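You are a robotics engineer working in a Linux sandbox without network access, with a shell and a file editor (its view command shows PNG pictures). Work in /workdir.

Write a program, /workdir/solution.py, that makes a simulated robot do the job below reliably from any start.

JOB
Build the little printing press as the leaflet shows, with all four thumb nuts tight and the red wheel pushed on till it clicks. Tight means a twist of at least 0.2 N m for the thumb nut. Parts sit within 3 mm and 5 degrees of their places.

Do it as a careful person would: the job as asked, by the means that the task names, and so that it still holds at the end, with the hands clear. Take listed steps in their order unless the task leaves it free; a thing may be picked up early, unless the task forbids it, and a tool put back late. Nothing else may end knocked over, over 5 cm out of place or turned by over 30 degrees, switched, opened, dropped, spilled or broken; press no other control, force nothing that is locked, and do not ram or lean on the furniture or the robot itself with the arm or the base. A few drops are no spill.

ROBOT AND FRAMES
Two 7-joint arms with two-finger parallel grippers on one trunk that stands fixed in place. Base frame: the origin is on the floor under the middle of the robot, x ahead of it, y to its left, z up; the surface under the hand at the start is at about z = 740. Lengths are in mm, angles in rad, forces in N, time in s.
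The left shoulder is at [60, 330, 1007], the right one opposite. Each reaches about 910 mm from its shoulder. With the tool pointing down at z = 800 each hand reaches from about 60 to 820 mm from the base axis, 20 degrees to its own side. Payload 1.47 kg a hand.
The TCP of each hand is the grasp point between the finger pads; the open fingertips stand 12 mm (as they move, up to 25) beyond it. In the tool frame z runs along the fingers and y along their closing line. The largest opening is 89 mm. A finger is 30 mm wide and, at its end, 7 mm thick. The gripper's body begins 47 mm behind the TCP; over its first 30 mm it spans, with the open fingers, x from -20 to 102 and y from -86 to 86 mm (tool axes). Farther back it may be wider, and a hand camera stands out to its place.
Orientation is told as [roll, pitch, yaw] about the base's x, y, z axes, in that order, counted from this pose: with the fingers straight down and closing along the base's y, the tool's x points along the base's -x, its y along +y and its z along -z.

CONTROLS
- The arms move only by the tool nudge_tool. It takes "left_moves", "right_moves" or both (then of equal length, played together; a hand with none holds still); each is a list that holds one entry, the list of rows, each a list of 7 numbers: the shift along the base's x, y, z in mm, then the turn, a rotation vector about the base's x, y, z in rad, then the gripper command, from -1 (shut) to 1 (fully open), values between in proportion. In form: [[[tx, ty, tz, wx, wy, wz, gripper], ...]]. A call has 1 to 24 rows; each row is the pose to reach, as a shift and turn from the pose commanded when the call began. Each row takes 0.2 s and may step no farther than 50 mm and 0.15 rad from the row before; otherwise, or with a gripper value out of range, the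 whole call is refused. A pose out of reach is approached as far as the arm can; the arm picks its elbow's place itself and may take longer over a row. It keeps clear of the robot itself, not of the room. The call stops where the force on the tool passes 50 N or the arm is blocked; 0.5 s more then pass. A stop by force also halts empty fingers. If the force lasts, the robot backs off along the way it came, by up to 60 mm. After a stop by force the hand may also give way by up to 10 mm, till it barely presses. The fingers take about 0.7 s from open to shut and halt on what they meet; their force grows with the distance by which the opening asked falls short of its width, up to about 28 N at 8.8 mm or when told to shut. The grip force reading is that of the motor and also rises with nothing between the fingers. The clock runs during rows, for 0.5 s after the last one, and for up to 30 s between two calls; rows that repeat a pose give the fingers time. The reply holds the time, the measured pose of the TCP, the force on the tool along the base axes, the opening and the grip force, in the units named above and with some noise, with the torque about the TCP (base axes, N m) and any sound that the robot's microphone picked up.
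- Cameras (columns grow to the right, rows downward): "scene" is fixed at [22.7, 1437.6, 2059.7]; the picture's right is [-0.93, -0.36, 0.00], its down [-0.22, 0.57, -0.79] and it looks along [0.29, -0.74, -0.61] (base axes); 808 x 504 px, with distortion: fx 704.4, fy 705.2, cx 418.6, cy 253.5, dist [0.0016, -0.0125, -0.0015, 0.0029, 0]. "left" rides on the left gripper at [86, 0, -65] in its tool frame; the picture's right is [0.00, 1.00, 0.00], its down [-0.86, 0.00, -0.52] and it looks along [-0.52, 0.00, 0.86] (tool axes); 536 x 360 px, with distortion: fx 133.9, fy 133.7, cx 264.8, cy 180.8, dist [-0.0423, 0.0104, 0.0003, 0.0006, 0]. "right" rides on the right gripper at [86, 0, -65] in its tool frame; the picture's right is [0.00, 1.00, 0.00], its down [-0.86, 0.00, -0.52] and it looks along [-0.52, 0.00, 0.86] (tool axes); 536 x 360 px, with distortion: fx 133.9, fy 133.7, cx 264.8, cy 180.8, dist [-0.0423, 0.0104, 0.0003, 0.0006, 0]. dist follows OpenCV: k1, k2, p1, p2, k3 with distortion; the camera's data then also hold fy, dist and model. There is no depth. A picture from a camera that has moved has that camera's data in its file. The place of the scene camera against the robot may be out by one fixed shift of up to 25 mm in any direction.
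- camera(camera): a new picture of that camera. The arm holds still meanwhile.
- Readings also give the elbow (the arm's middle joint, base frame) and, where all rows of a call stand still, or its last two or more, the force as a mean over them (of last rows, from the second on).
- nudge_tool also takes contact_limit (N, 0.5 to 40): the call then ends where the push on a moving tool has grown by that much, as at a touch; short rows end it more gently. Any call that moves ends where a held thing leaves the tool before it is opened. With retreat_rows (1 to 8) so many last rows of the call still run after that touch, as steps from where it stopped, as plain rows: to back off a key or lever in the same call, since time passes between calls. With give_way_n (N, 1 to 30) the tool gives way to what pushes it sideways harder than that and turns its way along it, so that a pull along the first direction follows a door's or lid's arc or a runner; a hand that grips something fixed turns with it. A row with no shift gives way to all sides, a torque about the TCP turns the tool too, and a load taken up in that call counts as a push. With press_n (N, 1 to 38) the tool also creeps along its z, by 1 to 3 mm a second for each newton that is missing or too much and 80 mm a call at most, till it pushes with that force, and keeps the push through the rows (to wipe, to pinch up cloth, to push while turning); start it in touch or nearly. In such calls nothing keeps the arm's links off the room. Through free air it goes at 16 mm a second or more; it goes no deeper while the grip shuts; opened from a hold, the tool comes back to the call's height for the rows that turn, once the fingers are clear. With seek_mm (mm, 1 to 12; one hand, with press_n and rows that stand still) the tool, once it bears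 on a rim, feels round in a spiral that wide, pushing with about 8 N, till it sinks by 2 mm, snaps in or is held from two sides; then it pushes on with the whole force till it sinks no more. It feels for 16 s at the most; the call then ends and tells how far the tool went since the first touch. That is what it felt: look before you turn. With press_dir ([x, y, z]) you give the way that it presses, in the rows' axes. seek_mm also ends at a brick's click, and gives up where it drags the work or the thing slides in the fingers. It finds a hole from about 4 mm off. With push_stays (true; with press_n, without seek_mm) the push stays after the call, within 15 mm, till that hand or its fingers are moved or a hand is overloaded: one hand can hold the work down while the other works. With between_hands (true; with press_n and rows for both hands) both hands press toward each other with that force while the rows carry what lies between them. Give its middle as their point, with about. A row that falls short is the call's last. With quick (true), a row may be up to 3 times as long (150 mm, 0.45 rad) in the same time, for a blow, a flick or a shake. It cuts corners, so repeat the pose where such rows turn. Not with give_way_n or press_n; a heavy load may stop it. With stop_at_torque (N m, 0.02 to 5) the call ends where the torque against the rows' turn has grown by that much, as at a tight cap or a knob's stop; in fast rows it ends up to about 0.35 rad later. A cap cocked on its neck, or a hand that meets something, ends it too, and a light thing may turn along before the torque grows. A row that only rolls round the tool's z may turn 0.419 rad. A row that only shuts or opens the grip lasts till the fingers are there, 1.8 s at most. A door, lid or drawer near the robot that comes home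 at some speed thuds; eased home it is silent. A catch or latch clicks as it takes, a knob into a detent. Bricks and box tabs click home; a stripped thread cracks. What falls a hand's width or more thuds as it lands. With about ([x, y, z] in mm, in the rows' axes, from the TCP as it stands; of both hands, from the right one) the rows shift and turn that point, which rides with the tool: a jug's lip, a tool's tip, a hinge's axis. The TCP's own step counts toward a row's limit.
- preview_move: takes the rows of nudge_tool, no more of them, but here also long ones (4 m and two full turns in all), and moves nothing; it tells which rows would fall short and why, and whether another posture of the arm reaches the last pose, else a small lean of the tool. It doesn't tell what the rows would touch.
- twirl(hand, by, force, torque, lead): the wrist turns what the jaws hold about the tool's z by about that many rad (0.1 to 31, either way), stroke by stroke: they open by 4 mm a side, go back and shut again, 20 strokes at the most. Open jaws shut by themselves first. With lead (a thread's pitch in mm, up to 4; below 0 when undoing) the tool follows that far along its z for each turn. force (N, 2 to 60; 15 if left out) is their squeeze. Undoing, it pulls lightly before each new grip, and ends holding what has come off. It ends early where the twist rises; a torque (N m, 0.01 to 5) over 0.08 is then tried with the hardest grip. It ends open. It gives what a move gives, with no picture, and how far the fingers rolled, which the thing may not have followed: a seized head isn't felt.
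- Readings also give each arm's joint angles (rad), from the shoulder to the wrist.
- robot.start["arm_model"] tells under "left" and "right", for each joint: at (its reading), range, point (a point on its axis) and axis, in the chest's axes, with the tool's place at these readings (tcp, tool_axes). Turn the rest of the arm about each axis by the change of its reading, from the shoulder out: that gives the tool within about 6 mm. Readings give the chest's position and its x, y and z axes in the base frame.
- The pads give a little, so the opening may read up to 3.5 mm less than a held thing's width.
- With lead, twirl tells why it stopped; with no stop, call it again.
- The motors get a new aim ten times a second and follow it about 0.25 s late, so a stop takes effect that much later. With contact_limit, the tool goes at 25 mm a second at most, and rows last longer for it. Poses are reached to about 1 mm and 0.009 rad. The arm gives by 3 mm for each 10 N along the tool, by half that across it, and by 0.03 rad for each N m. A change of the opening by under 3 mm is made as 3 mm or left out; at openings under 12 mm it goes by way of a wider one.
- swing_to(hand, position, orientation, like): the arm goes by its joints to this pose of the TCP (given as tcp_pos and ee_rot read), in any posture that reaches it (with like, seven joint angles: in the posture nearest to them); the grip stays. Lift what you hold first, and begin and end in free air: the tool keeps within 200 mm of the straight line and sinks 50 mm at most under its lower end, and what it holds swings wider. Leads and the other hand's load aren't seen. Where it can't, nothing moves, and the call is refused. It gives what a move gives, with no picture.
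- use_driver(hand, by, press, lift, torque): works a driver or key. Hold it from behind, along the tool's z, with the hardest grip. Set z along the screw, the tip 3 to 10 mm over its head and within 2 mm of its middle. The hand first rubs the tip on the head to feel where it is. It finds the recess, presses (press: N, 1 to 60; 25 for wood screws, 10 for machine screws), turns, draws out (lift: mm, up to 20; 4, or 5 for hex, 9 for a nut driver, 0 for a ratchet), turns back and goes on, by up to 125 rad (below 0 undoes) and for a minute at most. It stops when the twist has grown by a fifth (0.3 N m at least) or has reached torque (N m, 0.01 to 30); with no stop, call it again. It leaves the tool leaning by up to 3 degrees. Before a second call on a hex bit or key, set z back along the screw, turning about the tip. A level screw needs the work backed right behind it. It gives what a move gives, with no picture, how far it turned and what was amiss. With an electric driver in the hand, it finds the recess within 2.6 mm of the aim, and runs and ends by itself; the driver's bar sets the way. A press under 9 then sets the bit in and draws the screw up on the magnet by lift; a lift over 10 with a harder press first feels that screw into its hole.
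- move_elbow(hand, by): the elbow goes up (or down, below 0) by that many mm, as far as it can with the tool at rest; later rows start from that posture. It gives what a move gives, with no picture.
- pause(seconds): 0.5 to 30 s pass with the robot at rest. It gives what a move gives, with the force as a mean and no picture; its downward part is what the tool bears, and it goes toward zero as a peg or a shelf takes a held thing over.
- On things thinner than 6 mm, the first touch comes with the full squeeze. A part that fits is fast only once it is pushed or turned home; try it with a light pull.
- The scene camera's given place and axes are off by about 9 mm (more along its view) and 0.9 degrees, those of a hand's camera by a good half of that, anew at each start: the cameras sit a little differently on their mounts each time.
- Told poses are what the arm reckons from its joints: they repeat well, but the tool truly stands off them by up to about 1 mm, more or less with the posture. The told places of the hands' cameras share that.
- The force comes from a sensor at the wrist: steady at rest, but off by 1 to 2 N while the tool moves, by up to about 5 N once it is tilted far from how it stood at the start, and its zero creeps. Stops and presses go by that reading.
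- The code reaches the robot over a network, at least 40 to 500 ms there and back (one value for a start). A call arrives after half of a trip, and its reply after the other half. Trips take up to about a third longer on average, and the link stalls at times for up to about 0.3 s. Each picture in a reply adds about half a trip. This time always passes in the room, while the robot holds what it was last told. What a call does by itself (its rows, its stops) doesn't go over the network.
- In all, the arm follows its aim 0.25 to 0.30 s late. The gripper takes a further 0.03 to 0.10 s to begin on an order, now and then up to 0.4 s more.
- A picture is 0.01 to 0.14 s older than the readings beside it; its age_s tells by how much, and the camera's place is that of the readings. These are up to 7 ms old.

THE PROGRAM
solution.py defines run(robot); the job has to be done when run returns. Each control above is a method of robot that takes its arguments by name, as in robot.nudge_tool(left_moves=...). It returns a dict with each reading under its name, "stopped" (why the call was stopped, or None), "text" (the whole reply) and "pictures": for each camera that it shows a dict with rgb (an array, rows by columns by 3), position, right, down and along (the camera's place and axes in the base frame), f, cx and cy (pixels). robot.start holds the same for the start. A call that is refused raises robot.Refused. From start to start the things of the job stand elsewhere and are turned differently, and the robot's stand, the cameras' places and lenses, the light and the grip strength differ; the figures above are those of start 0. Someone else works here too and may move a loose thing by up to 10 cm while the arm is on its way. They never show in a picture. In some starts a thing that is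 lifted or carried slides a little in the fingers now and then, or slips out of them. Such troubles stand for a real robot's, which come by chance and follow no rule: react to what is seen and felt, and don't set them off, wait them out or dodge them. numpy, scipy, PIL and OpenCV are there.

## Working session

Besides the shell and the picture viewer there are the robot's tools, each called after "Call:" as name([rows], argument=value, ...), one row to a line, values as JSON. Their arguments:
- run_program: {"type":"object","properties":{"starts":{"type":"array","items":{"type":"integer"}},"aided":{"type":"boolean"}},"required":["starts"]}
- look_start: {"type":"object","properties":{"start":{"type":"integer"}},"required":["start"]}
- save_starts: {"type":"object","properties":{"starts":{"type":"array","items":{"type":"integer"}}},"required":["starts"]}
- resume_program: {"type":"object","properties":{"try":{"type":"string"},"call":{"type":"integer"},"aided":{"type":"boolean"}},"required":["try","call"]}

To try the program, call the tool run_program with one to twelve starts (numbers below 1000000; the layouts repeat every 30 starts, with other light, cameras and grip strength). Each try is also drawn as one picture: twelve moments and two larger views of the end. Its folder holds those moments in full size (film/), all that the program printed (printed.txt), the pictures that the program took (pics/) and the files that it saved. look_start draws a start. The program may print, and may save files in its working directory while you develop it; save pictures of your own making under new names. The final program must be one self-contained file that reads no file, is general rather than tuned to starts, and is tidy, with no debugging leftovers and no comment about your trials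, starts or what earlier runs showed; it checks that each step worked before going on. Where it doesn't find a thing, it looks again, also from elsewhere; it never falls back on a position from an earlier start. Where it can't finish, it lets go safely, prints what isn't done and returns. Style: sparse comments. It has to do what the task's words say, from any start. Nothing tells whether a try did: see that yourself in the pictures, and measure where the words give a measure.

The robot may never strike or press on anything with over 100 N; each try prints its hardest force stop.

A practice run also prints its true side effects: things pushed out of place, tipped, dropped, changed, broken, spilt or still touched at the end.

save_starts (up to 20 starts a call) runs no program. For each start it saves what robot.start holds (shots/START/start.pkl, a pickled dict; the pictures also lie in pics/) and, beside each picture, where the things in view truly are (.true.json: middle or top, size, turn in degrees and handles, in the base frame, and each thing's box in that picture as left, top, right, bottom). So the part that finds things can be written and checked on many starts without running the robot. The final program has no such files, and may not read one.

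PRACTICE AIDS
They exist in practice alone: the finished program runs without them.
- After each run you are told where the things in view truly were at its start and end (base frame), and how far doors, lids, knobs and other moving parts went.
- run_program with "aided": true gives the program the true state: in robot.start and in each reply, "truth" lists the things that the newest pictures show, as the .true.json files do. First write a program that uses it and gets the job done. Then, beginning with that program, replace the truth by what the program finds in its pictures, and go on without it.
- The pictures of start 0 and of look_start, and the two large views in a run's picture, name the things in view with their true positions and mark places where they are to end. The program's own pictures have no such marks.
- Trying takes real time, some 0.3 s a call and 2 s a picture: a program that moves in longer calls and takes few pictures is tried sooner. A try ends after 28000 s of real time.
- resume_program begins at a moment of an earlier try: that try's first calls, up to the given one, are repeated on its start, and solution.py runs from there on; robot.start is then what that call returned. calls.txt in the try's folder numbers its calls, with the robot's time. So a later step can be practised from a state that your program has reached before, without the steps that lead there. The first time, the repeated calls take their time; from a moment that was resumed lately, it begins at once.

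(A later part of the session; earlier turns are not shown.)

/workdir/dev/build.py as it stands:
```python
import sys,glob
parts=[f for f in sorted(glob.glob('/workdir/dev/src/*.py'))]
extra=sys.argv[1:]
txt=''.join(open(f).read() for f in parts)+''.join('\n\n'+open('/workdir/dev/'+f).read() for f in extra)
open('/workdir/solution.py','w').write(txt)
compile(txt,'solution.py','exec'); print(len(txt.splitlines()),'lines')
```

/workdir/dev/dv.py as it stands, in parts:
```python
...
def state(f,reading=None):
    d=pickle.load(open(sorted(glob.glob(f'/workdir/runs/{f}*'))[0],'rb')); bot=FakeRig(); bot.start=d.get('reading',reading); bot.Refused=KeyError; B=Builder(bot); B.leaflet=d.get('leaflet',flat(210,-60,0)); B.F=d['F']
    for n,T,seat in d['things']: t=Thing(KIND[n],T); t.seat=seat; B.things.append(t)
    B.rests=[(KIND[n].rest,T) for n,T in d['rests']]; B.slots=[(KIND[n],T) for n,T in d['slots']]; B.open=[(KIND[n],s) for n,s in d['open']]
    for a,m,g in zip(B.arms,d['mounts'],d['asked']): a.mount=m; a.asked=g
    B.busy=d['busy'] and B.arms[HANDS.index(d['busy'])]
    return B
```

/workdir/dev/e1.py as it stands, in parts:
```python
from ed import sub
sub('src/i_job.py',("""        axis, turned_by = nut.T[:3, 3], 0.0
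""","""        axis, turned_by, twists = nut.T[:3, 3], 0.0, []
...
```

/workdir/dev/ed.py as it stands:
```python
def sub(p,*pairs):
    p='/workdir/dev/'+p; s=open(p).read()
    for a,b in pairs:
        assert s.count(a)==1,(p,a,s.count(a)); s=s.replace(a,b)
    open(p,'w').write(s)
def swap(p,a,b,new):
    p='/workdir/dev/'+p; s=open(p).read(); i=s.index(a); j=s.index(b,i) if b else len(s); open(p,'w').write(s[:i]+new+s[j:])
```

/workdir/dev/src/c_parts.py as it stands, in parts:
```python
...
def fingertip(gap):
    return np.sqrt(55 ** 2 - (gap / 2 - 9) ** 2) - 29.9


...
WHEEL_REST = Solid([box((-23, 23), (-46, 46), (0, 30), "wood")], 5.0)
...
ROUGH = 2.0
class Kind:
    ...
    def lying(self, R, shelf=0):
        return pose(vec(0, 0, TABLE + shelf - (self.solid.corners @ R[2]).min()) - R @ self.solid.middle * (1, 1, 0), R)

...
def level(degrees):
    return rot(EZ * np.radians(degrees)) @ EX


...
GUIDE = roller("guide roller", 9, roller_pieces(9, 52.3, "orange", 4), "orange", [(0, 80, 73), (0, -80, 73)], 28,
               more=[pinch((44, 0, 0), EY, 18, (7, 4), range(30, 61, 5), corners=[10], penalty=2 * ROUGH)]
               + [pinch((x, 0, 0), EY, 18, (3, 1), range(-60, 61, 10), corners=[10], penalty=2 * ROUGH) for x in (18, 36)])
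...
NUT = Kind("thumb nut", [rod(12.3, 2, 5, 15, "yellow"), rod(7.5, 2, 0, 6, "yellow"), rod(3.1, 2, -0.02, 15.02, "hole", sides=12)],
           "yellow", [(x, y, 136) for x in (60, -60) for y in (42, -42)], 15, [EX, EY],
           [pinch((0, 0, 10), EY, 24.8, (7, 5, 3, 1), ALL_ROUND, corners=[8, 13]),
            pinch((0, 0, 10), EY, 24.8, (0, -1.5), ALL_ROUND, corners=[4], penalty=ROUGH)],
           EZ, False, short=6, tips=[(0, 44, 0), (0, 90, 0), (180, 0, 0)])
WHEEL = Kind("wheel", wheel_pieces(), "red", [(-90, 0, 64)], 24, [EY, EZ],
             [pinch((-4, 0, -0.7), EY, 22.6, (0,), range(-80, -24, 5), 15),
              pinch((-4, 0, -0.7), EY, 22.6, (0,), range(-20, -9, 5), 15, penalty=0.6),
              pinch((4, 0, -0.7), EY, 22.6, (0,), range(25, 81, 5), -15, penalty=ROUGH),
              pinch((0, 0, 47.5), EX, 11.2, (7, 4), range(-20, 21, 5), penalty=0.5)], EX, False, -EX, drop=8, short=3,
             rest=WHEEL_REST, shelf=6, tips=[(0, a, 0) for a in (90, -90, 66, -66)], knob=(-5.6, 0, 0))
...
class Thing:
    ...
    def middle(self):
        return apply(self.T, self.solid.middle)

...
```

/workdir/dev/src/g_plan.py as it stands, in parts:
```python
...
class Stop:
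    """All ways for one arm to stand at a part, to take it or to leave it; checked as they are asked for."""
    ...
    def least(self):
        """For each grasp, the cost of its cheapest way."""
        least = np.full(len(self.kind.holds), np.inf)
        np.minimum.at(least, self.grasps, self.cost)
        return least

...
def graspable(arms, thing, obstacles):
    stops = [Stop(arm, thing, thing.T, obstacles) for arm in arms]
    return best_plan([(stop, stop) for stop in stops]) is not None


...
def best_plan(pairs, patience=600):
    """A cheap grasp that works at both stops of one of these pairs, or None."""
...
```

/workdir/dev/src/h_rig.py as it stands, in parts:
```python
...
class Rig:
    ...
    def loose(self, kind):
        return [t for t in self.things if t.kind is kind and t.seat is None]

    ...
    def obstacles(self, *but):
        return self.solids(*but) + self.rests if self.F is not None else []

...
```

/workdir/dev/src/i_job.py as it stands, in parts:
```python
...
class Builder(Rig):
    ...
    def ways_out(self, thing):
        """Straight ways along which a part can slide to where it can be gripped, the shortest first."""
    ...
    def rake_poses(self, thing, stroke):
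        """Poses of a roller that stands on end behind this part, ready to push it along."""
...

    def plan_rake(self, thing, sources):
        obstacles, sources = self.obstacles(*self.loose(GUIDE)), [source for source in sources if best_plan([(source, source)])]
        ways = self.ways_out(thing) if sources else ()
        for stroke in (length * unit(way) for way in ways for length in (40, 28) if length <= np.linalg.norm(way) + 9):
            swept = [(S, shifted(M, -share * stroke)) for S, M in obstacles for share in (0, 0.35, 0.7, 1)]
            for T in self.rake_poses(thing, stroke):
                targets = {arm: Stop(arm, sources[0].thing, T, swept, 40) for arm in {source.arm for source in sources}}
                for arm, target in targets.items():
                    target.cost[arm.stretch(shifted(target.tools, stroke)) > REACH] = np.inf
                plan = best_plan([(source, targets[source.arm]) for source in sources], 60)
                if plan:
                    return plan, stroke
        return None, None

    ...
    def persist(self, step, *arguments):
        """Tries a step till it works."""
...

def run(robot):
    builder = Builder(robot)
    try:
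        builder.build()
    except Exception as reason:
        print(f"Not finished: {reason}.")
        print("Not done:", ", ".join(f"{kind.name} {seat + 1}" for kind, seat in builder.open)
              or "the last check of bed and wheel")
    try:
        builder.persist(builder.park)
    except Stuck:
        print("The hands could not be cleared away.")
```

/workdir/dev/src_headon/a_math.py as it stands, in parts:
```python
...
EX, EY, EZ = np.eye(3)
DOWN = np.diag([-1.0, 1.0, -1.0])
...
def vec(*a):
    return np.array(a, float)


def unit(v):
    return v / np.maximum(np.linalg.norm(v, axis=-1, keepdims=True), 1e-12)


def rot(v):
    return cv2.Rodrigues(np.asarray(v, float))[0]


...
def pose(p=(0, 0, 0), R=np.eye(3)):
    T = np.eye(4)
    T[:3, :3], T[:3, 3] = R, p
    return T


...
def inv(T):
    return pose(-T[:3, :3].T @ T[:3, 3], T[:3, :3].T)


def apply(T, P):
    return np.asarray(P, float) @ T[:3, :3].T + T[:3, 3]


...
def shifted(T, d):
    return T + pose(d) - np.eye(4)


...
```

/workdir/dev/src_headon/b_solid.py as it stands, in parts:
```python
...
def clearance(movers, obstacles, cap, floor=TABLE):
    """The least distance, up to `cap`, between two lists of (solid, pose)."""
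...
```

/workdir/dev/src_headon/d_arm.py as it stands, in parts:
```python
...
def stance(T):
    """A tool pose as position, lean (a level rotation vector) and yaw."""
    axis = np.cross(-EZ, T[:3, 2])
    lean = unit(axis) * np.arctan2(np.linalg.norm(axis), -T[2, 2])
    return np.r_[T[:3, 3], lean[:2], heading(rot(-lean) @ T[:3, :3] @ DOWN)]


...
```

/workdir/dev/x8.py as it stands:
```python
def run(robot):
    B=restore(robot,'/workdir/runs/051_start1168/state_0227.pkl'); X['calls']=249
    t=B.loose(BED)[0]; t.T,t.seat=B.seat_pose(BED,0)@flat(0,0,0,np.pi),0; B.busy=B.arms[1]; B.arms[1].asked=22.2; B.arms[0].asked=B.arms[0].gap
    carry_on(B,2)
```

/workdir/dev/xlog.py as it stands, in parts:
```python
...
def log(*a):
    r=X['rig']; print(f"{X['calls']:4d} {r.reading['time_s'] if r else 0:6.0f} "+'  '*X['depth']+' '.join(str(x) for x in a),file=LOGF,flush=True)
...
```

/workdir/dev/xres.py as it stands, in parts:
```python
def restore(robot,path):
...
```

View /tmp/a.png

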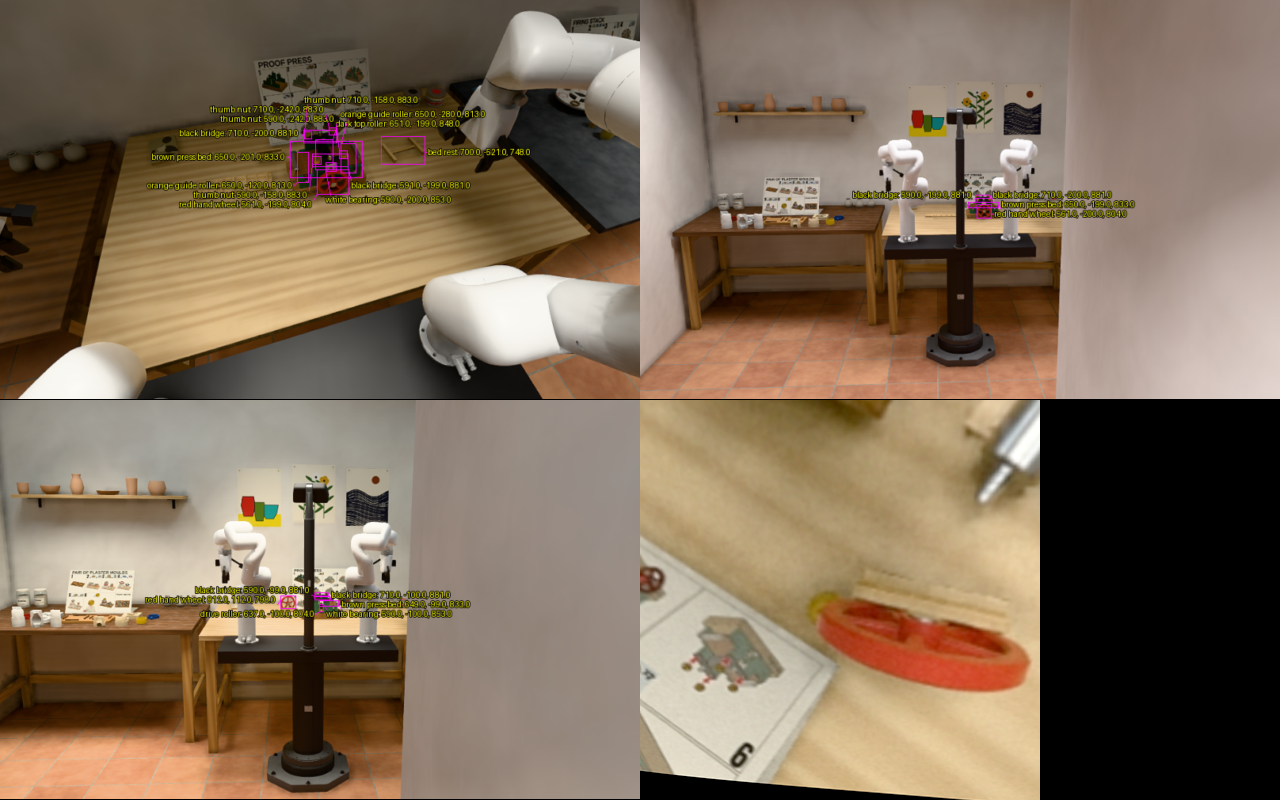

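```bash
cd /workdir/dev; export OMP_NUM_THREADS=1 OPENBLAS_NUM_THREADS=1; cat > t_m2.py <<'E'
from dv import *
def dab(thing):
    kind,P=copy.copy(thing.kind),apply(thing.T,thing.solid.corners)
    top=np.r_[thing.middle[:2],P[:,2].max()+0.3]; G=[]
    tips=np.array([(x,y,fingertip(0)) for x in (-15.3,15.3) for y in (-7,7)])
    for yaw,lean,way in itertools.product(range(0,360,15),(0,15,30,42,54,64),range(0,360,90)):
        if lean==0 and way: continue
        R=rot(EZ*np.radians(yaw))@rot(level(way)*np.radians(lean))@DOWN
        Q=tips@R.T; low=Q[Q[:,2]<Q[:,2].min()+.1].mean(0)
        G.append((pose(top-low,R),0,0.))
    holds,kind.widths,kind.penalties=map(np.array,zip(*G)); kind.holds=inv(thing.T)@holds
    kind.turns=kind.slanted=np.eye(4)[None]
    return Thing(kind,thing.T)
if __name__=='__main__':
    B=state('055_start1173/state_0594'); t=B.loose(NUT)[0]; w=B.loose(WHEEL)[0]
    if sys.argv[1]=='0':
        for name,obs in (('wheel',B.obstacles(t)),('no wheel',B.obstacles(t,w))):
            d=dab(t); p=best_plan([(s,s) for s in [Stop(a,d,d.T,obs) for a in B.arms]],200)
            print(name,graspable(B.arms,t,obs),p and (p.arm.hand,np.degrees(stance(t.T@p.hold)[3:]).round()),flush=True)
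    T=NUT.lying(NUT.lies[0]); obs=B.obstacles(t)
    for x in (850,830,810,790,770,750,737)[int(sys.argv[1])::2]:
        row=''
        for y in range(-400,221,30):
            t.T=shifted(T,vec(x,y,0))
            if clearance([(t.solid,t.T)],obs,1,0)<0: row+='#'; continue
            if graspable(B.arms,t,obs): row+='.'; continue
            d=dab(t); row+='d' if best_plan([(s,s) for s in [Stop(a,d,d.T,obs) for a in B.arms]],100) else 'X'
        print(x,row,flush=True)
E
timeout 560 python t_m2.py 0 > o0.txt 2>&1 & timeout 560 python t_m2.py 1 > o1.txt 2>&1; wait; cat o0.txt o1.txt | sort -r
```

```text
wheel False None
no wheel False None
850 .......ddddXXXXX#XXd.
830 .............X.X###X.
810 ...............X####.
790 .........XXXd...###..
770 ........XXXXXX....#..
750 .###....XXXXXXd......
737 ######.XXXXXXXX......
```

```bash
cd /workdir/dev; export OMP_NUM_THREADS=1 OPENBLAS_NUM_THREADS=1; cat > t_m3.py <<'E'
from dv import *
B=state('055_start1173/state_0122'); t=max(B.loose(NUT),key=lambda t:t.middle[0]); w=B.loose(WHEEL)[0]
print(t.middle,(B.F@B.leaflet)[:3,3],[T[:3,3] for S,T in B.rests if S is WHEEL_REST])
if sys.argv[1]=='1': B.things.remove(w)
t0=time.time(); ways=list(B.ways_out(t)); print([x.round() for x in ways],time.time()-t0)
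def poses(self,thing,stroke):
    S, spot, way = GUIDE.solid, thing.middle * (1, 1, 0), unit(stroke)
    obstacles = self.obstacles(thing, *self.loose(GUIDE))
    for lead in (12,8):
      tip = spot - way * (((spot - apply(thing.T, thing.solid.corners)) @ way).max() + lead) + EZ * (thing.floor + 6)
      for trail, aside in itertools.product((0.3, 0.6, -0.15,-0.35), (0, 0.2, -0.2)):
        up = unit(EZ - trail * way + aside * EX)
        T = pose(tip + 70.5 * up, rot(unit(np.cross(EX, up)) * np.arccos(up[0])))
        c=clearance([(S, T), (S, shifted(T, stroke)), (S, shifted(T, 30 * EZ))], obstacles, 3)
        if c>0: print(stroke.round(),lead,trail,aside,round(c,1))
        if c > 1.5: yield T
Builder.rake_poses=poses
sources = B.sources(B.loose(GUIDE))
for source in sources: source.cost[GUIDE.penalties[source.grasps] < ROUGH] = np.inf
p,s=B.plan_rake(t,sources); print('plan',p and p.arm.hand,s,time.time()-t0)
E
timeout 400 python t_m3.py 0 > o0.txt 2>&1 & timeout 400 python t_m3.py 1 > o1.txt 2>&1; wait; head -30 o0.txt; tail -1 o0.txt; head -30 o1.txt; tail -1 o1.txt
```

```text
[841.75  54.54 747.45] [ 868.22 -132.31  739.94] [array([812.01, 111.76, 740.  ])]
[array([-52., -30.,   0.]), array([-42., -42.,   0.]), array([-77., -21.,   0.]), array([-40., -69.,   0.]), array([-21., -77.,   0.])] 5.497416257858276
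[-35. -20.   0.] 8 -0.15 0 0.7
[-35. -20.   0.] 8 -0.35 0 1.0
[-35. -20.   0.] 8 -0.35 0.2 0.7
[-24. -14.   0.] 8 -0.15 0 0.7
[-24. -14.   0.] 8 -0.35 0 1.0
[-24. -14.   0.] 8 -0.35 0.2 0.7
[-28. -28.   0.] 12 -0.15 0 1.1
[-28. -28.   0.] 12 -0.35 0 0.9
[-28. -28.   0.] 12 -0.35 0.2 1.0
[-28. -28.   0.] 8 -0.15 0 0.9
[-28. -28.   0.] 8 -0.15 0.2 1.7
[-28. -28.   0.] 8 -0.35 0 2.0
[-28. -28.   0.] 8 -0.35 0.2 3
plan left [-28.28 -28.28   0.  ] 9.160831451416016
plan left [-28.28 -28.28   0.  ] 9.160831451416016
[841.75  54.54 747.45] [ 868.22 -132.31  739.94] [array([812.01, 111.76, 740.  ])]
[array([-28., -28.,   0.]), array([-20., -35.,   0.]), array([-10., -39.,   0.]), array([-52., -30.,   0.]), array([-77., -21.,   0.])] 4.3327789306640625
[-28. -28.   0.] 12 0.3 -0.2 0.5
[-28. -28.   0.] 12 -0.15 0 1.1
[-28. -28.   0.] 12 -0.35 0 0.9
[-28. -28.   0.] 12 -0.35 0.2 1.0
[-28. -28.   0.] 8 -0.15 0 0.9
[-28. -28.   0.] 8 -0.15 0.2 1.7
[-28. -28.   0.] 8 -0.35 0 2.0
[-28. -28.   0.] 8 -0.35 0.2 3
plan left [-28.28 -28.28   0.  ] 6.357297897338867
plan left [-28.28 -28.28   0.  ] 6.357297897338867
```

```bash
cd /workdir/dev; export OMP_NUM_THREADS=1 OPENBLAS_NUM_THREADS=1; python - <<'E'
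from ed import sub,swap
swap('src/i_job.py','''        tip = spot - way * (((spot''','''    def plan_rake''',
'''        rear = spot - way * ((spot - apply(thing.T, thing.solid.corners)) @ way).max() + EZ * (thing.floor + 6)
        for lead, trail, aside in itertools.product((12, 8), (0.3, 0.6, -0.15, -0.35), (0, 0.2, -0.2)):
            up = unit(EZ - trail * way + aside * EX)
            T = pose(rear - lead * way + 70.5 * up, rot(unit(np.cross(EX, up)) * np.arccos(up[0])))
            if clearance([(S, T), (S, shifted(T, stroke)), (S, shifted(T, 30 * EZ))], obstacles, 3) > 2.5 \\
                    and clearance([(S, T)], [(thing.solid, thing.T)], 1) > 0:
                yield T

''')
open('x8.py','w').write('''def run(robot):
    B=restore(robot,'/workdir/runs/055_start1173/state_0122.pkl'); B.persist(B.clear_site); log('end')
''')
E
python build.py xlog.py xres.py x8.py
```

```text
2381 lines
```

Call:
resume_program(try="055_start1173", call=122)

```text
start 1173: the program ran to its end; ended at 374 s after 12 calls; force stops 0; side effects: none; picture: runs/056_start1173/film.png
truly, at the start (base frame, mm): bronze bearing middle [542.0, -218.0, 750.0], turned -16.0 degrees; white bearing middle [533.0, -322.0, 753.0], turned 101.0 degrees; black bridge middle [459.0, -202.0, 753.0], turned 136.0 degrees; bronze bearing middle [400.0, -35.0, 750.0], turned 135.0 degrees; white bearing middle [345.0, -299.0, 753.0], turned 137.0 degrees; black bridge middle [537.0, -475.0, 753.0], turned -96.0 degrees; drive roller middle [653.0, 111.0, 766.0], turned -96.0 degrees; dark top roller middle [675.0, 185.0, 768.0], turned -96.0 degrees; orange guide roller middle [682.0, 251.0, 757.0], turned -96.0 degrees; orange guide roller middle [687.0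, 301.0, 757.0], turned -96.0 degrees; brown press bed middle [692.0, -329.0, 765.0], turned -168.0 degrees; thumb nut middle [484.0, 28.0, 747.0], turned 85.0 degrees; thumb nut middle [449.0, -114.0, 747.0], turned 141.0 degrees; thumb nut middle [475.0, 109.0, 747.0], turned 60.0 degrees; red hand wheel middle [813.0, 112.0, 798.0], turned -72.0 degrees; roller rest middle [676.0, 199.0, 748.0], turned -96.0 degrees
truly, at the end (base frame, mm): bronze bearing middle [542.0, -218.0, 750.0], turned -16.0 degrees; white bearing middle [533.0, -322.0, 753.0], turned 101.0 degrees; black bridge middle [459.0, -202.0, 753.0], turned 136.0 degrees; bronze bearing middle [400.0, -35.0, 750.0], turned 135.0 degrees; white bearing middle [345.0, -299.0, 753.0], turned 137.0 degrees; black bridge middle [537.0, -475.0, 753.0], turned -96.0 degrees; drive roller middle [653.0, 111.0, 766.0], turned -96.0 degrees; dark top roller middle [675.0, 185.0, 768.0], turned -96.0 degrees; orange guide roller middle [683.0, 251.0, 757.0], turned -97.0 degrees; orange guide roller middle [687.0, 301.0, 757.0], turned -96.0 degrees; brown press bed middle [692.0, -329.0, 765.0], turned -168.0 degrees; thumb nut middle [842.0, 54.0, 747.0], turned 43.0 degrees; thumb nut middle [484.0, 28.0, 747.0], turned 85.0 degrees; thumb nut middle [449.0, -114.0, 747.0], turned 141.0 degrees; thumb nut middle [475.0, 109.0, 747.0], turned 60.0 degrees; red hand wheel middle [812.0, 112.0, 798.0], turned -72.0 degrees
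```

```bash
cd /workdir/dev; export OMP_NUM_THREADS=1 OPENBLAS_NUM_THREADS=1; cut -c1-150 ../runs/056_start1173/log.txt | head -14; cat > t_m4.py <<'E'
from dv import *
B=state('055_start1173/state_0122'); t=max(B.loose(NUT),key=lambda t:t.middle[0])
obs=B.obstacles(*B.loose(GUIDE)); ways=list(B.ways_out(t)); print([w.round() for w in ways])
sources = B.sources(B.loose(GUIDE))
for source in sources: source.cost[GUIDE.penalties[source.grasps] < ROUGH] = np.inf
sources=[s for s in sources if best_plan([(s,s)])]; print([(s.arm.hand,np.isfinite(s.least()).sum()) for s in sources])
S=GUIDE.solid
for stroke in (vec(-28.28,-28.28,0),vec(-20,-34.6,0)):
  way=unit(stroke); spot=t.middle*(1,1,0)
  rear = spot - way * ((spot - apply(t.T, t.solid.corners)) @ way).max() + EZ * (t.floor + 6)
  for lead, trail, aside in itertools.product((12,10, 8), (0,-0.15, -0.35), (0, 0.2,0.4)):
    up = unit(EZ - trail * way + aside * EX)
    T = pose(rear - lead * way + 70.5 * up, rot(unit(np.cross(EX, up)) * np.arccos(up[0])))
    c=clearance([(S, T), (S, shifted(T, stroke)), (S, shifted(T, 30 * EZ))], B.obstacles(t,*B.loose(GUIDE)), 4)
    if c>1.2:
        swept = [(A, shifted(M, -share * stroke)) for A, M in obs for share in (0, 0.35, 0.7, 1)]
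        targets = {arm: Stop(arm, sources[0].thing, T, swept, 40) for arm in {source.arm for source in sources}}
        p=best_plan([(source, targets[source.arm]) for source in sources], 60)
        print(stroke.round(),lead,trail,aside,round(c,1),round(clearance([(S, T)], [(t.solid, t.T)], 3),1),p and p.arm.hand)
E
timeout 400 python t_m4.py
```

```text
 122    314 shift
 122    314 make_room thumb nut@[842.  55. 747.]
 122    314 drag thumb nut@[842.  55. 747.]
 122    314   drag plan None None
 122    314 rake thumb nut@[842.  55. 747.]
 122    314 forget thumb nut@[842.  55. 747.]
 122    314 search_near [842.  55.]
 128    344   near [842.  55.] ['wheel@[812. 112. 797.] lie1 ', 'thumb nut@[842.  54. 747.] lie180 '] missing []
 128    344 shift
 128    344 make_room thumb nut@[842.  54. 747.]
 128    344 drag thumb nut@[842.  54. 747.]
 128    344   drag plan None None
 128    344 rake thumb nut@[842.  54. 747.]
 128    344 forget thumb nut@[842.  54. 747.]
[array([-52., -30.,   0.]), array([-42., -42.,   0.]), array([-77., -21.,   0.]), array([-40., -69.,   0.]), array([-21., -77.,   0.])]
[('left', np.int64(140)), ('left', np.int64(150))]
[-28. -28.   0.] 10 0 0 1.4 3 None
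[-28. -28.   0.] 10 -0.35 0.2 2.4 3 None
[-28. -28.   0.] 8 -0.15 0.2 1.7 3 left
[-28. -28.   0.] 8 -0.35 0 2.0 2.3 None
[-28. -28.   0.] 8 -0.35 0.2 3.4 3 left
[-20. -35.   0.] 12 -0.35 0.4 1.4 3 left
[-20. -35.   0.] 10 -0.35 0.4 1.3 3 left
```

```bash
cd /workdir/dev; ls; wc -l src/*.py; grep -n "def rake_poses" -A70 src/g_plan.py
```

```text
b1.py
b2.py
base.py
base_truth.pkl
build.py
bundle.py
cal.pkl
cal2_0.pkl
cal2_1.pkl
col.pkl
dv.py
e1.py
ed.py
feat.pkl
find0.pkl
find1.pkl
fitdev.py
frame0.pkl
frames_coarse.pkl
geo.py
lab0.pkl
lab1.pkl
labs
m_frame.py
m_frames.py
m_grip.py
m_parts.py
m_wheel.py
mont.py
o0.txt
o1.txt
s.sh
shots.py
sim.py
src
src_headon
src_old1
src_old10
src_old11
src_old2
src_old3
src_old4
src_old5
src_old6
src_old7
src_old8
src_old9
state_239.pkl
sub.py
summ.py
t1.py
t2.py
t3.py
t4.py
t5.py
t_1.py
t_10.py
t_11.py
t_17.py
t_2.py
t_3.py
t_4.py
t_5.py
t_6.py
t_7.py
t_8.py
t_9.py
t_a.py
t_b1.py
t_b10.py
t_b11.py
t_b12.py
t_b2.py
t_b3.py
t_b4.py
t_b5.py
t_b6.py
t_b7.py
t_b8.py
t_b9.py
t_c1.py
t_c10.py
t_c11.py
t_c12.py
t_c13.py
t_c14.py
t_c2.py
t_c3.py
t_c4.py
t_c5.py
t_c6.py
t_c7.py
t_c8.py
t_c9.py
t_cal.py
t_cal2.py
t_chain.py
t_clear.py
t_col.py
t_d.py
t_d1.py
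t_d10.py
t_d11.py
t_d12.py
t_d13.py
t_d14.py
t_d15.py
t_d16.py
t_d2.py
t_d3.py
t_d4.py
t_d5.py
t_d6.py
t_d7.py
t_d8.py
t_d9.py
t_dbg.py
t_drop.py
t_feas.py
t_feas2.py
t_feat.py
t_feat2.py
t_find.py
t_find2.py
t_fl.py
t_fl2.py
t_fl3.py
t_fr.py
t_g.py
t_hid.py
t_ik.py
t_l.py
t_lab.py
t_lab2.py
t_lay.py
t_leaf.py
t_leaf2.py
t_leaf3.py
t_leaf4.py
t_leaf5.py
t_leaf6.py
t_m2.py
t_m3.py
t_m4.py
t_map.py
t_mark.py
t_model.py
t_n2.py
t_near.py
t_p.py
t_plan.py
t_plot.py
t_r.py
t_rest.py
t_rk.py
t_s.py
t_sl.py
t_sl2.py
t_sup.py
t_v.py
t_v2.py
t_v3.py
t_w.py
t_why.py
t_x.py
t_y.py
t_z.py
tipped.pkl
train.py
train2.py
truthworld.py
u1.py
u2.py
u3.py
v1.py
v2.py
v3.py
x1.py
x2.py
x3.py
x4.py
x5.py
x6.py
x7.py
x8.py
x_drop.py
x_prec.py
x_survey.py
x_survey2.py
xlib.py
xlog.py
xres.py
    83 src/a_math.py
    84 src/b_solid.py
   205 src/c_parts.py
   238 src/d_arm.py
    28 src/e0_colours.py
   228 src/e_eye.py
   263 src/f_find.py
   164 src/g_plan.py
   233 src/h_rig.py
   729 src/i_job.py
  2255 total
```

```bash
cd /workdir/dev; cat t_m4.py; cat x8.py; grep -n "def rake" -A60 src/i_job.py | head -120
```

```text
from dv import *
B=state('055_start1173/state_0122'); t=max(B.loose(NUT),key=lambda t:t.middle[0])
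obs=B.obstacles(*B.loose(GUIDE)); ways=list(B.ways_out(t)); print([w.round() for w in ways])
sources = B.sources(B.loose(GUIDE))
for source in sources: source.cost[GUIDE.penalties[source.grasps] < ROUGH] = np.inf
sources=[s for s in sources if best_plan([(s,s)])]; print([(s.arm.hand,np.isfinite(s.least()).sum()) for s in sources])
S=GUIDE.solid
for stroke in (vec(-28.28,-28.28,0),vec(-20,-34.6,0)):
  way=unit(stroke); spot=t.middle*(1,1,0)
  rear = spot - way * ((spot - apply(t.T, t.solid.corners)) @ way).max() + EZ * (t.floor + 6)
  for lead, trail, aside in itertools.product((12,10, 8), (0,-0.15, -0.35), (0, 0.2,0.4)):
    up = unit(EZ - trail * way + aside * EX)
    T = pose(rear - lead * way + 70.5 * up, rot(unit(np.cross(EX, up)) * np.arccos(up[0])))
    c=clearance([(S, T), (S, shifted(T, stroke)), (S, shifted(T, 30 * EZ))], B.obstacles(t,*B.loose(GUIDE)), 4)
    if c>1.2:
        swept = [(A, shifted(M, -share * stroke)) for A, M in obs for share in (0, 0.35, 0.7, 1)]
        targets = {arm: Stop(arm, sources[0].thing, T, swept, 40) for arm in {source.arm for source in sources}}
        p=best_plan([(source, targets[source.arm]) for source in sources], 60)
        print(stroke.round(),lead,trail,aside,round(c,1),round(clearance([(S, T)], [(t.solid, t.T)], 3),1),p and p.arm.hand)
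def run(robot):
    B=restore(robot,'/workdir/runs/055_start1173/state_0122.pkl'); B.persist(B.clear_site); log('end')
338:    def rake_poses(self, thing, stroke):
339-        """Poses of a roller that stands on end behind this part, ready to push it along."""
340-        S, spot, way = GUIDE.solid, thing.middle * (1, 1, 0), unit(stroke)
341-        obstacles = self.obstacles(thing, *self.loose(GUIDE))
342-        rear = spot - way * ((spot - apply(thing.T, thing.solid.corners)) @ way).max() + EZ * (thing.floor + 6)
343-        for lead, trail, aside in itertools.product((12, 8), (0.3, 0.6, -0.15, -0.35), (0, 0.2, -0.2)):
344-            up = unit(EZ - trail * way + aside * EX)
345-            T = pose(rear - lead * way + 70.5 * up, rot(unit(np.cross(EX, up)) * np.arccos(up[0])))
346-            if clearance([(S, T), (S, shifted(T, stroke)), (S, shifted(T, 30 * EZ))], obstacles, 3) > 2.5 \
347-                    and clearance([(S, T)], [(thing.solid, thing.T)], 1) > 0:
348-                yield T
349-
350-    def plan_rake(self, thing, sources):
351-        obstacles, sources = self.obstacles(*self.loose(GUIDE)), [source for source in sources if best_plan([(source, source)])]
352-        ways = self.ways_out(thing) if sources else ()
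353-        for stroke in (length * unit(way) for way in ways for length in (40, 28) if length <= np.linalg.norm(way) + 9):
354-            swept = [(S, shifted(M, -share * stroke)) for S, M in obstacles for share in (0, 0.35, 0.7, 1)]
355-            for T in self.rake_poses(thing, stroke):
356-                targets = {arm: Stop(arm, sources[0].thing, T, swept, 40) for arm in {source.arm for source in sources}}
357-                for arm, target in targets.items():
358-                    target.cost[arm.stretch(shifted(target.tools, stroke)) > REACH] = np.inf
359-                plan = best_plan([(source, targets[source.arm]) for source in sources], 60)
360-                if plan:
361-                    return plan, stroke
362-        return None, None
363-
364:    def rake(self, thing):
365-        """Pushes a part along, with a guide roller for a stick, till the fingers can get at it."""
366-        sources = self.sources([t for t in self.loose(GUIDE) if t is not thing])
367-        for source in sources:
368-            source.cost[GUIDE.penalties[source.grasps] < ROUGH] = np.inf
369-        plan, stroke = self.plan_rake(thing, sources)
370-        if plan is None:
371-            return False
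372-        arm, stick, source = plan.arm, plan.thing, plan.source
373-        source.cost[source.grasps != plan.grasp] = np.inf
374-        self.take(plan)
375-        for _ in range(10):
376-            self.travel(arm, shifted(plan.goal, 40 * EZ) @ inv(stick.hold))
377-            self.sight_load(arm, self.look(arm))
378-            tool = plan.goal @ inv(stick.hold)
379-            if apart(tool, plan.goal @ plan.hold)[1] > 0.15:
380-                raise Trouble("the roller has swung in the fingers")
381-            arm.line(shifted(tool, 38 * EZ))
382-            if arm.creep(tool) < 3:
383-                arm.creep(shifted(tool, stroke), limit=6)
384-                thing.T = shifted(thing.T, 0.6 * (arm.T - tool)[:3, 3] * (1, 1, 0))
385-            clear = shifted(arm.T, -0.3 * (arm.T - tool)[:3, 3] * (1, 1, 0))
386-            arm.line(clear, shifted(clear, 40 * EZ), pace=0.3, hold=2)
387-            view = self.view_of(thing, arm, arm.T)
388-            stick.T = arm.T @ stick.hold
389-            self.sight_loose(thing, view, 30, 84)
390-            stick.T = stick.origin
391-            if graspable(self.arms, thing, self.obstacles(thing)):
392-                break
393-            plan, stroke = self.plan_rake(thing, [source])
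394-            if plan is None:
395-                break
396-        self.put_back(arm)
397-        return True
398-
399-    def plan_drag(self, thing):
400-        """A plan to slide a part along the table, and its stroke: the one that ends in the most room, if the hand can."""
401-        obstacles, options = self.obstacles(thing), []
402-        outward = unit((thing.middle - self.F[:3, 3]) * (1, 1, 0))
403-
404-        def room(stroke):
405-            return clearance([(thing.solid, shifted(thing.T, stroke))], obstacles, 60, 0)
406-
407-        def remote(stroke):
408-            return max(720, min(np.linalg.norm((thing.middle + stroke - arm.shoulder)[:2]) for arm in self.arms))
409-
410-        here = np.inf if thing.on_press else room(0 * EX)
411-        for degrees, length in itertools.product(range(0, 360, 15), (40, 80)):
412-            way = level(degrees)
413-            rooms = [room(way * d) for d in range(20, length + 1, 20)]
414-            gain = rooms[-1] - here + length * (0.2 * way @ outward - 0.1 * way[0] - 0.03)
415-            if here < 45 and min(rooms) > min(here, 2) - 1 and (gain > 1 or degrees % 90 == 0) \
416-                    and thing.middle[0] + length * way[0] > 310 and remote(way * length) < remote(0 * EX) + 5:
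417-                options.append((gain, way * length))
418-        options.sort(key=lambda option: -option[0])
419-        roomy, others = ([stroke for gain, stroke in options if (gain > 1) == good] for good in (True, False))
420-        for stroke in itertools.chain(roomy, itertools.islice(self.ways_out(thing), 8), others):
421-            part, goal = lump(thing, unit(stroke)), shifted(thing.T, stroke)
422-            plan = best_plan([(Stop(arm, part, part.T, obstacles), Stop(arm, part, goal, obstacles, 20, stroke=stroke))
423-                              for arm in self.arms], 200)
424-            if plan:
```

```bash
cd /workdir/dev; export OMP_NUM_THREADS=1 OPENBLAS_NUM_THREADS=1; cat > t_m5.py <<'E'
from dv import *
import time
B=state('055_start1173/state_0122'); t=max(B.loose(NUT),key=lambda t:t.middle[0])
ways=list(B.ways_out(t)); print([w.round() for w in ways])
for way in ways:
    for length in (40,28):
        if length <= np.linalg.norm(way)+9:
            s=length*unit(way); print(s.round(), len(list(B.rake_poses(t,s))))
sources = B.sources(B.loose(GUIDE))
for source in sources: source.cost[GUIDE.penalties[source.grasps] < ROUGH] = np.inf
t0=time.time(); p,s=B.plan_rake(t,sources); print(p,s,time.time()-t0)
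E
timeout 500 python t_m5.py; sed -n 300,337p src/i_job.py; sed -n 424,520p src/i_job.py; cat ../runs/056*/log.txt | tail -30
```

```text
[array([-52., -30.,   0.]), array([-42., -42.,   0.]), array([-77., -21.,   0.]), array([-40., -69.,   0.]), array([-21., -77.,   0.])]
[-35. -20.   0.] 0
[-24. -14.   0.] 0
[-28. -28.   0.] 1
[-20. -20.   0.] 1
[-39. -10.   0.] 0
[-27.  -7.   0.] 0
[-20. -35.   0.] 0
[-14. -24.   0.] 0
[-10. -39.   0.] 0
[ -7. -27.   0.] 0
None None 7.041765451431274

    def recover(self):
        """Frees the hands after a step has gone wrong, and looks for what was lost."""
        for arm in self.arms:
            thing = arm.load
            if thing and arm.gap < 4:
                thing.T, arm.load = arm.T @ thing.hold, None
                self.forget(thing)
            elif thing:
                thing.width = arm.gap
                self.put_back(arm)
            elif arm.asked == 0 and arm.gap > 4:
                arm.jaws(arm.gap + 8)
        self.follow_up()

    def shift(self, things, targets=None):
        """Moves one of these parts to a better place; False if none can be taken."""
        for thing in things:
            sources = [s for s in self.sources([thing]) if best_plan([(s, s)])]
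            plan = sources and self.plan_shift(sources, targets)
            if plan:
                self.take(plan)
                self.set_down(plan.arm, plan.goal, plan.drop)
                self.follow_up()
                return True
        return False

    def ways_out(self, thing):
        """Straight ways along which a part can slide to where it can be gripped, the shortest first."""
        obstacles, ways = self.obstacles(thing), range(0, 360, 15)
        for length in range(20, 260, 20):
            ends = {a: shifted(thing.T, length * level(a)) for a in ways}
            ways = [a for a in ways if clearance([(thing.solid, shifted(ends[a], 3 * EZ))], obstacles, 2) > 1]
            for a in list(ways):
                if all(graspable(self.arms, Thing(thing.kind, shifted(ends[a], x * EX)), obstacles) for x in (0, 7, -7)):
                    ways.remove(a)
                    yield length * level(a)

            if plan:
                return plan, stroke
        return None, None

    def drag(self, thing):
        """Slides a part that can't be gripped properly into the open."""
        plan, stroke = self.plan_drag(thing)
        if plan is None:
            return False
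        arm, kind, tool, gap = plan.arm, plan.thing.kind, thing.T @ plan.hold, plan.gap
        self.travel(arm, over(kind, tool, HOVER), gap)
        if arm.creep(over(kind, tool, 30), tool, limit=6) < 4:
            arm.jaws(0)
            arm.creep(shifted(tool, stroke + EZ), limit=10)
            thing.T = shifted(thing.T, (arm.T - tool)[:3, 3] * (1, 1, 0))
            arm.jaws(gap)
        arm.shunned.append(tool)
        arm.line(tool_pose(arm.raised(stance(over(kind, arm.T, 30)), 0)), pace=0.2, contact_limit=15)
        self.forget(thing)
        self.follow_up()
        return True

    def make_room(self, thing):
        """Moves a part away that keeps the fingers from this one: a loose one, or its fellow in the press."""
        movable = [t for t in self.things if t.seat is None or t.kind is thing.kind and t.kind in EASILY_UPSET]
        gaps = {t: t.solid.distances(apply(inv(t.T), thing.middle[None]))[0] for t in movable}
        near = [t for t in sorted(gaps, key=gaps.get) if t is not thing and gaps[t] < 80 + thing.solid.radius]
        for k, other in enumerate(near):
            if graspable(self.arms, thing, self.obstacles(thing, *near[:k + 1])) and self.shift([other]):
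                return True
        return False

    def roll_out(self, thing):
        """Rolls the bed out with a part that has fallen on it, away from the top roller and the high walls."""
        bed, (x, y, _) = self.seated(BED, 0), thing.middle - self.F[:3, 3]
        if bed is None or thing.floor < TABLE + 85 or abs(x) > 53:
            return False
        by = np.clip(np.copysign(80, y) - y + (bed.T - self.F)[1, 3], -45, 45) - (bed.T - self.F)[1, 3]
        if by * np.sign(y) < 10:
            return False
        self.slide(bed, by * EY, 20)
        self.forget(thing)
        self.follow_up()
        return True

    def behind(self, thing):
        x, y, _ = apply(inv(self.F), thing.middle)
        return 72 < x < 200 and abs(y) < 125

    def free(self, parts):
        """Does something to get one of these parts within reach; False if nothing can be done."""
        return any(map(self.make_room, parts)) or any(map(self.roll_out, parts)) \
            or any(map(self.rake, filter(self.behind, parts))) or any(map(self.drag, parts)) \
            or any(map(self.rake, itertools.filterfalse(self.behind, parts)))

    def shut_in(self, thing):
        """Whether the press, as it grows, will keep the hand from a small part."""
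        built = [(kind.solid, self.seat_pose(kind, seat)) for kind, seat in self.open
                 if KINDS.index(kind) <= KINDS.index(thing.kind)]
        return self.behind(thing) or not graspable(self.arms, thing, self.obstacles(*self.things) + built)

    def clear_site(self):
        """Fetches small parts from behind and beside the frame, while there is still room for the hand."""
        looks = 2
        for _ in range(16):
            parts = [t for t in self.things if not t.kind.rest and self.shut_in(t)]
            parts.sort(key=lambda t: -abs(t.middle[1] - self.F[1, 3]))
            if self.shift(parts) or self.free(parts):
                continue
            if not (parts and looks):
                return
            looks -= 1
            for thing in parts:
                self.forget(thing)
            self.follow_up()

    def clear_press(self, kind):
        """Lays parts of this kind that have fallen on the press back on the table, as far as that can be done."""
        for _ in range(4):
            fallen = [t for t in self.loose(kind) if t.on_press]
            if not (self.shift(fallen) or self.free(fallen)):
                return

    def mount(self, kind, seat):
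        """Brings a part of this kind to this seat; one that lies there already, or on the press, comes first."""
        goal = self.entry(kind, seat)
        for _ in range(5):
            self.search([kind])
            parts = self.loose(kind)
            if not parts:
                raise Stuck(f"no {kind.name} was found")
            parts = [t for t in parts if np.linalg.norm(t.middle - apply(goal, kind.solid.middle)) < 35] \
                or [t for t in parts if t.on_press] or parts
            if np.all(np.less(apart(kind.like(parts[0].T, goal), goal), (2.5, 0.08))) and not self.rides(kind, parts[0].T):
                parts[0].T, parts[0].seat = goal, seat
                return parts[0]
            upright = [t for t in parts if kind is not NUT or t.T[2, 2] > 0.9]
 122    314 shift
 122    314 make_room thumb nut@[842.  55. 747.]
 122    314 drag thumb nut@[842.  55. 747.]
 122    314   drag plan None None
 122    314 rake thumb nut@[842.  55. 747.]
 122    314 forget thumb nut@[842.  55. 747.]
 122    314 search_near [842.  55.]
 128    344   near [842.  55.] ['wheel@[812. 112. 797.] lie1 ', 'thumb nut@[842.  54. 747.] lie180 '] missing []
 128    344 shift
 128    344 make_room thumb nut@[842.  54. 747.]
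 128    344 drag thumb nut@[842.  54. 747.]
 128    344   drag plan None None
 128    344 rake thumb nut@[842.  54. 747.]
 128    344 forget thumb nut@[842.  54. 747.]
 128    344 search_near [842.  54.]
 134    374   near [842.  54.] ['wheel@[812. 112. 797.] lie1 ', 'thumb nut@[842.  55. 747.] lie180 '] missing []
 134    374 shift
 134    374 make_room thumb nut@[842.  55. 747.]
 134    374 drag thumb nut@[842.  55. 747.]
 134    374   drag plan None None
 134    374 rake thumb nut@[842.  55. 747.]
 134    374 end
```

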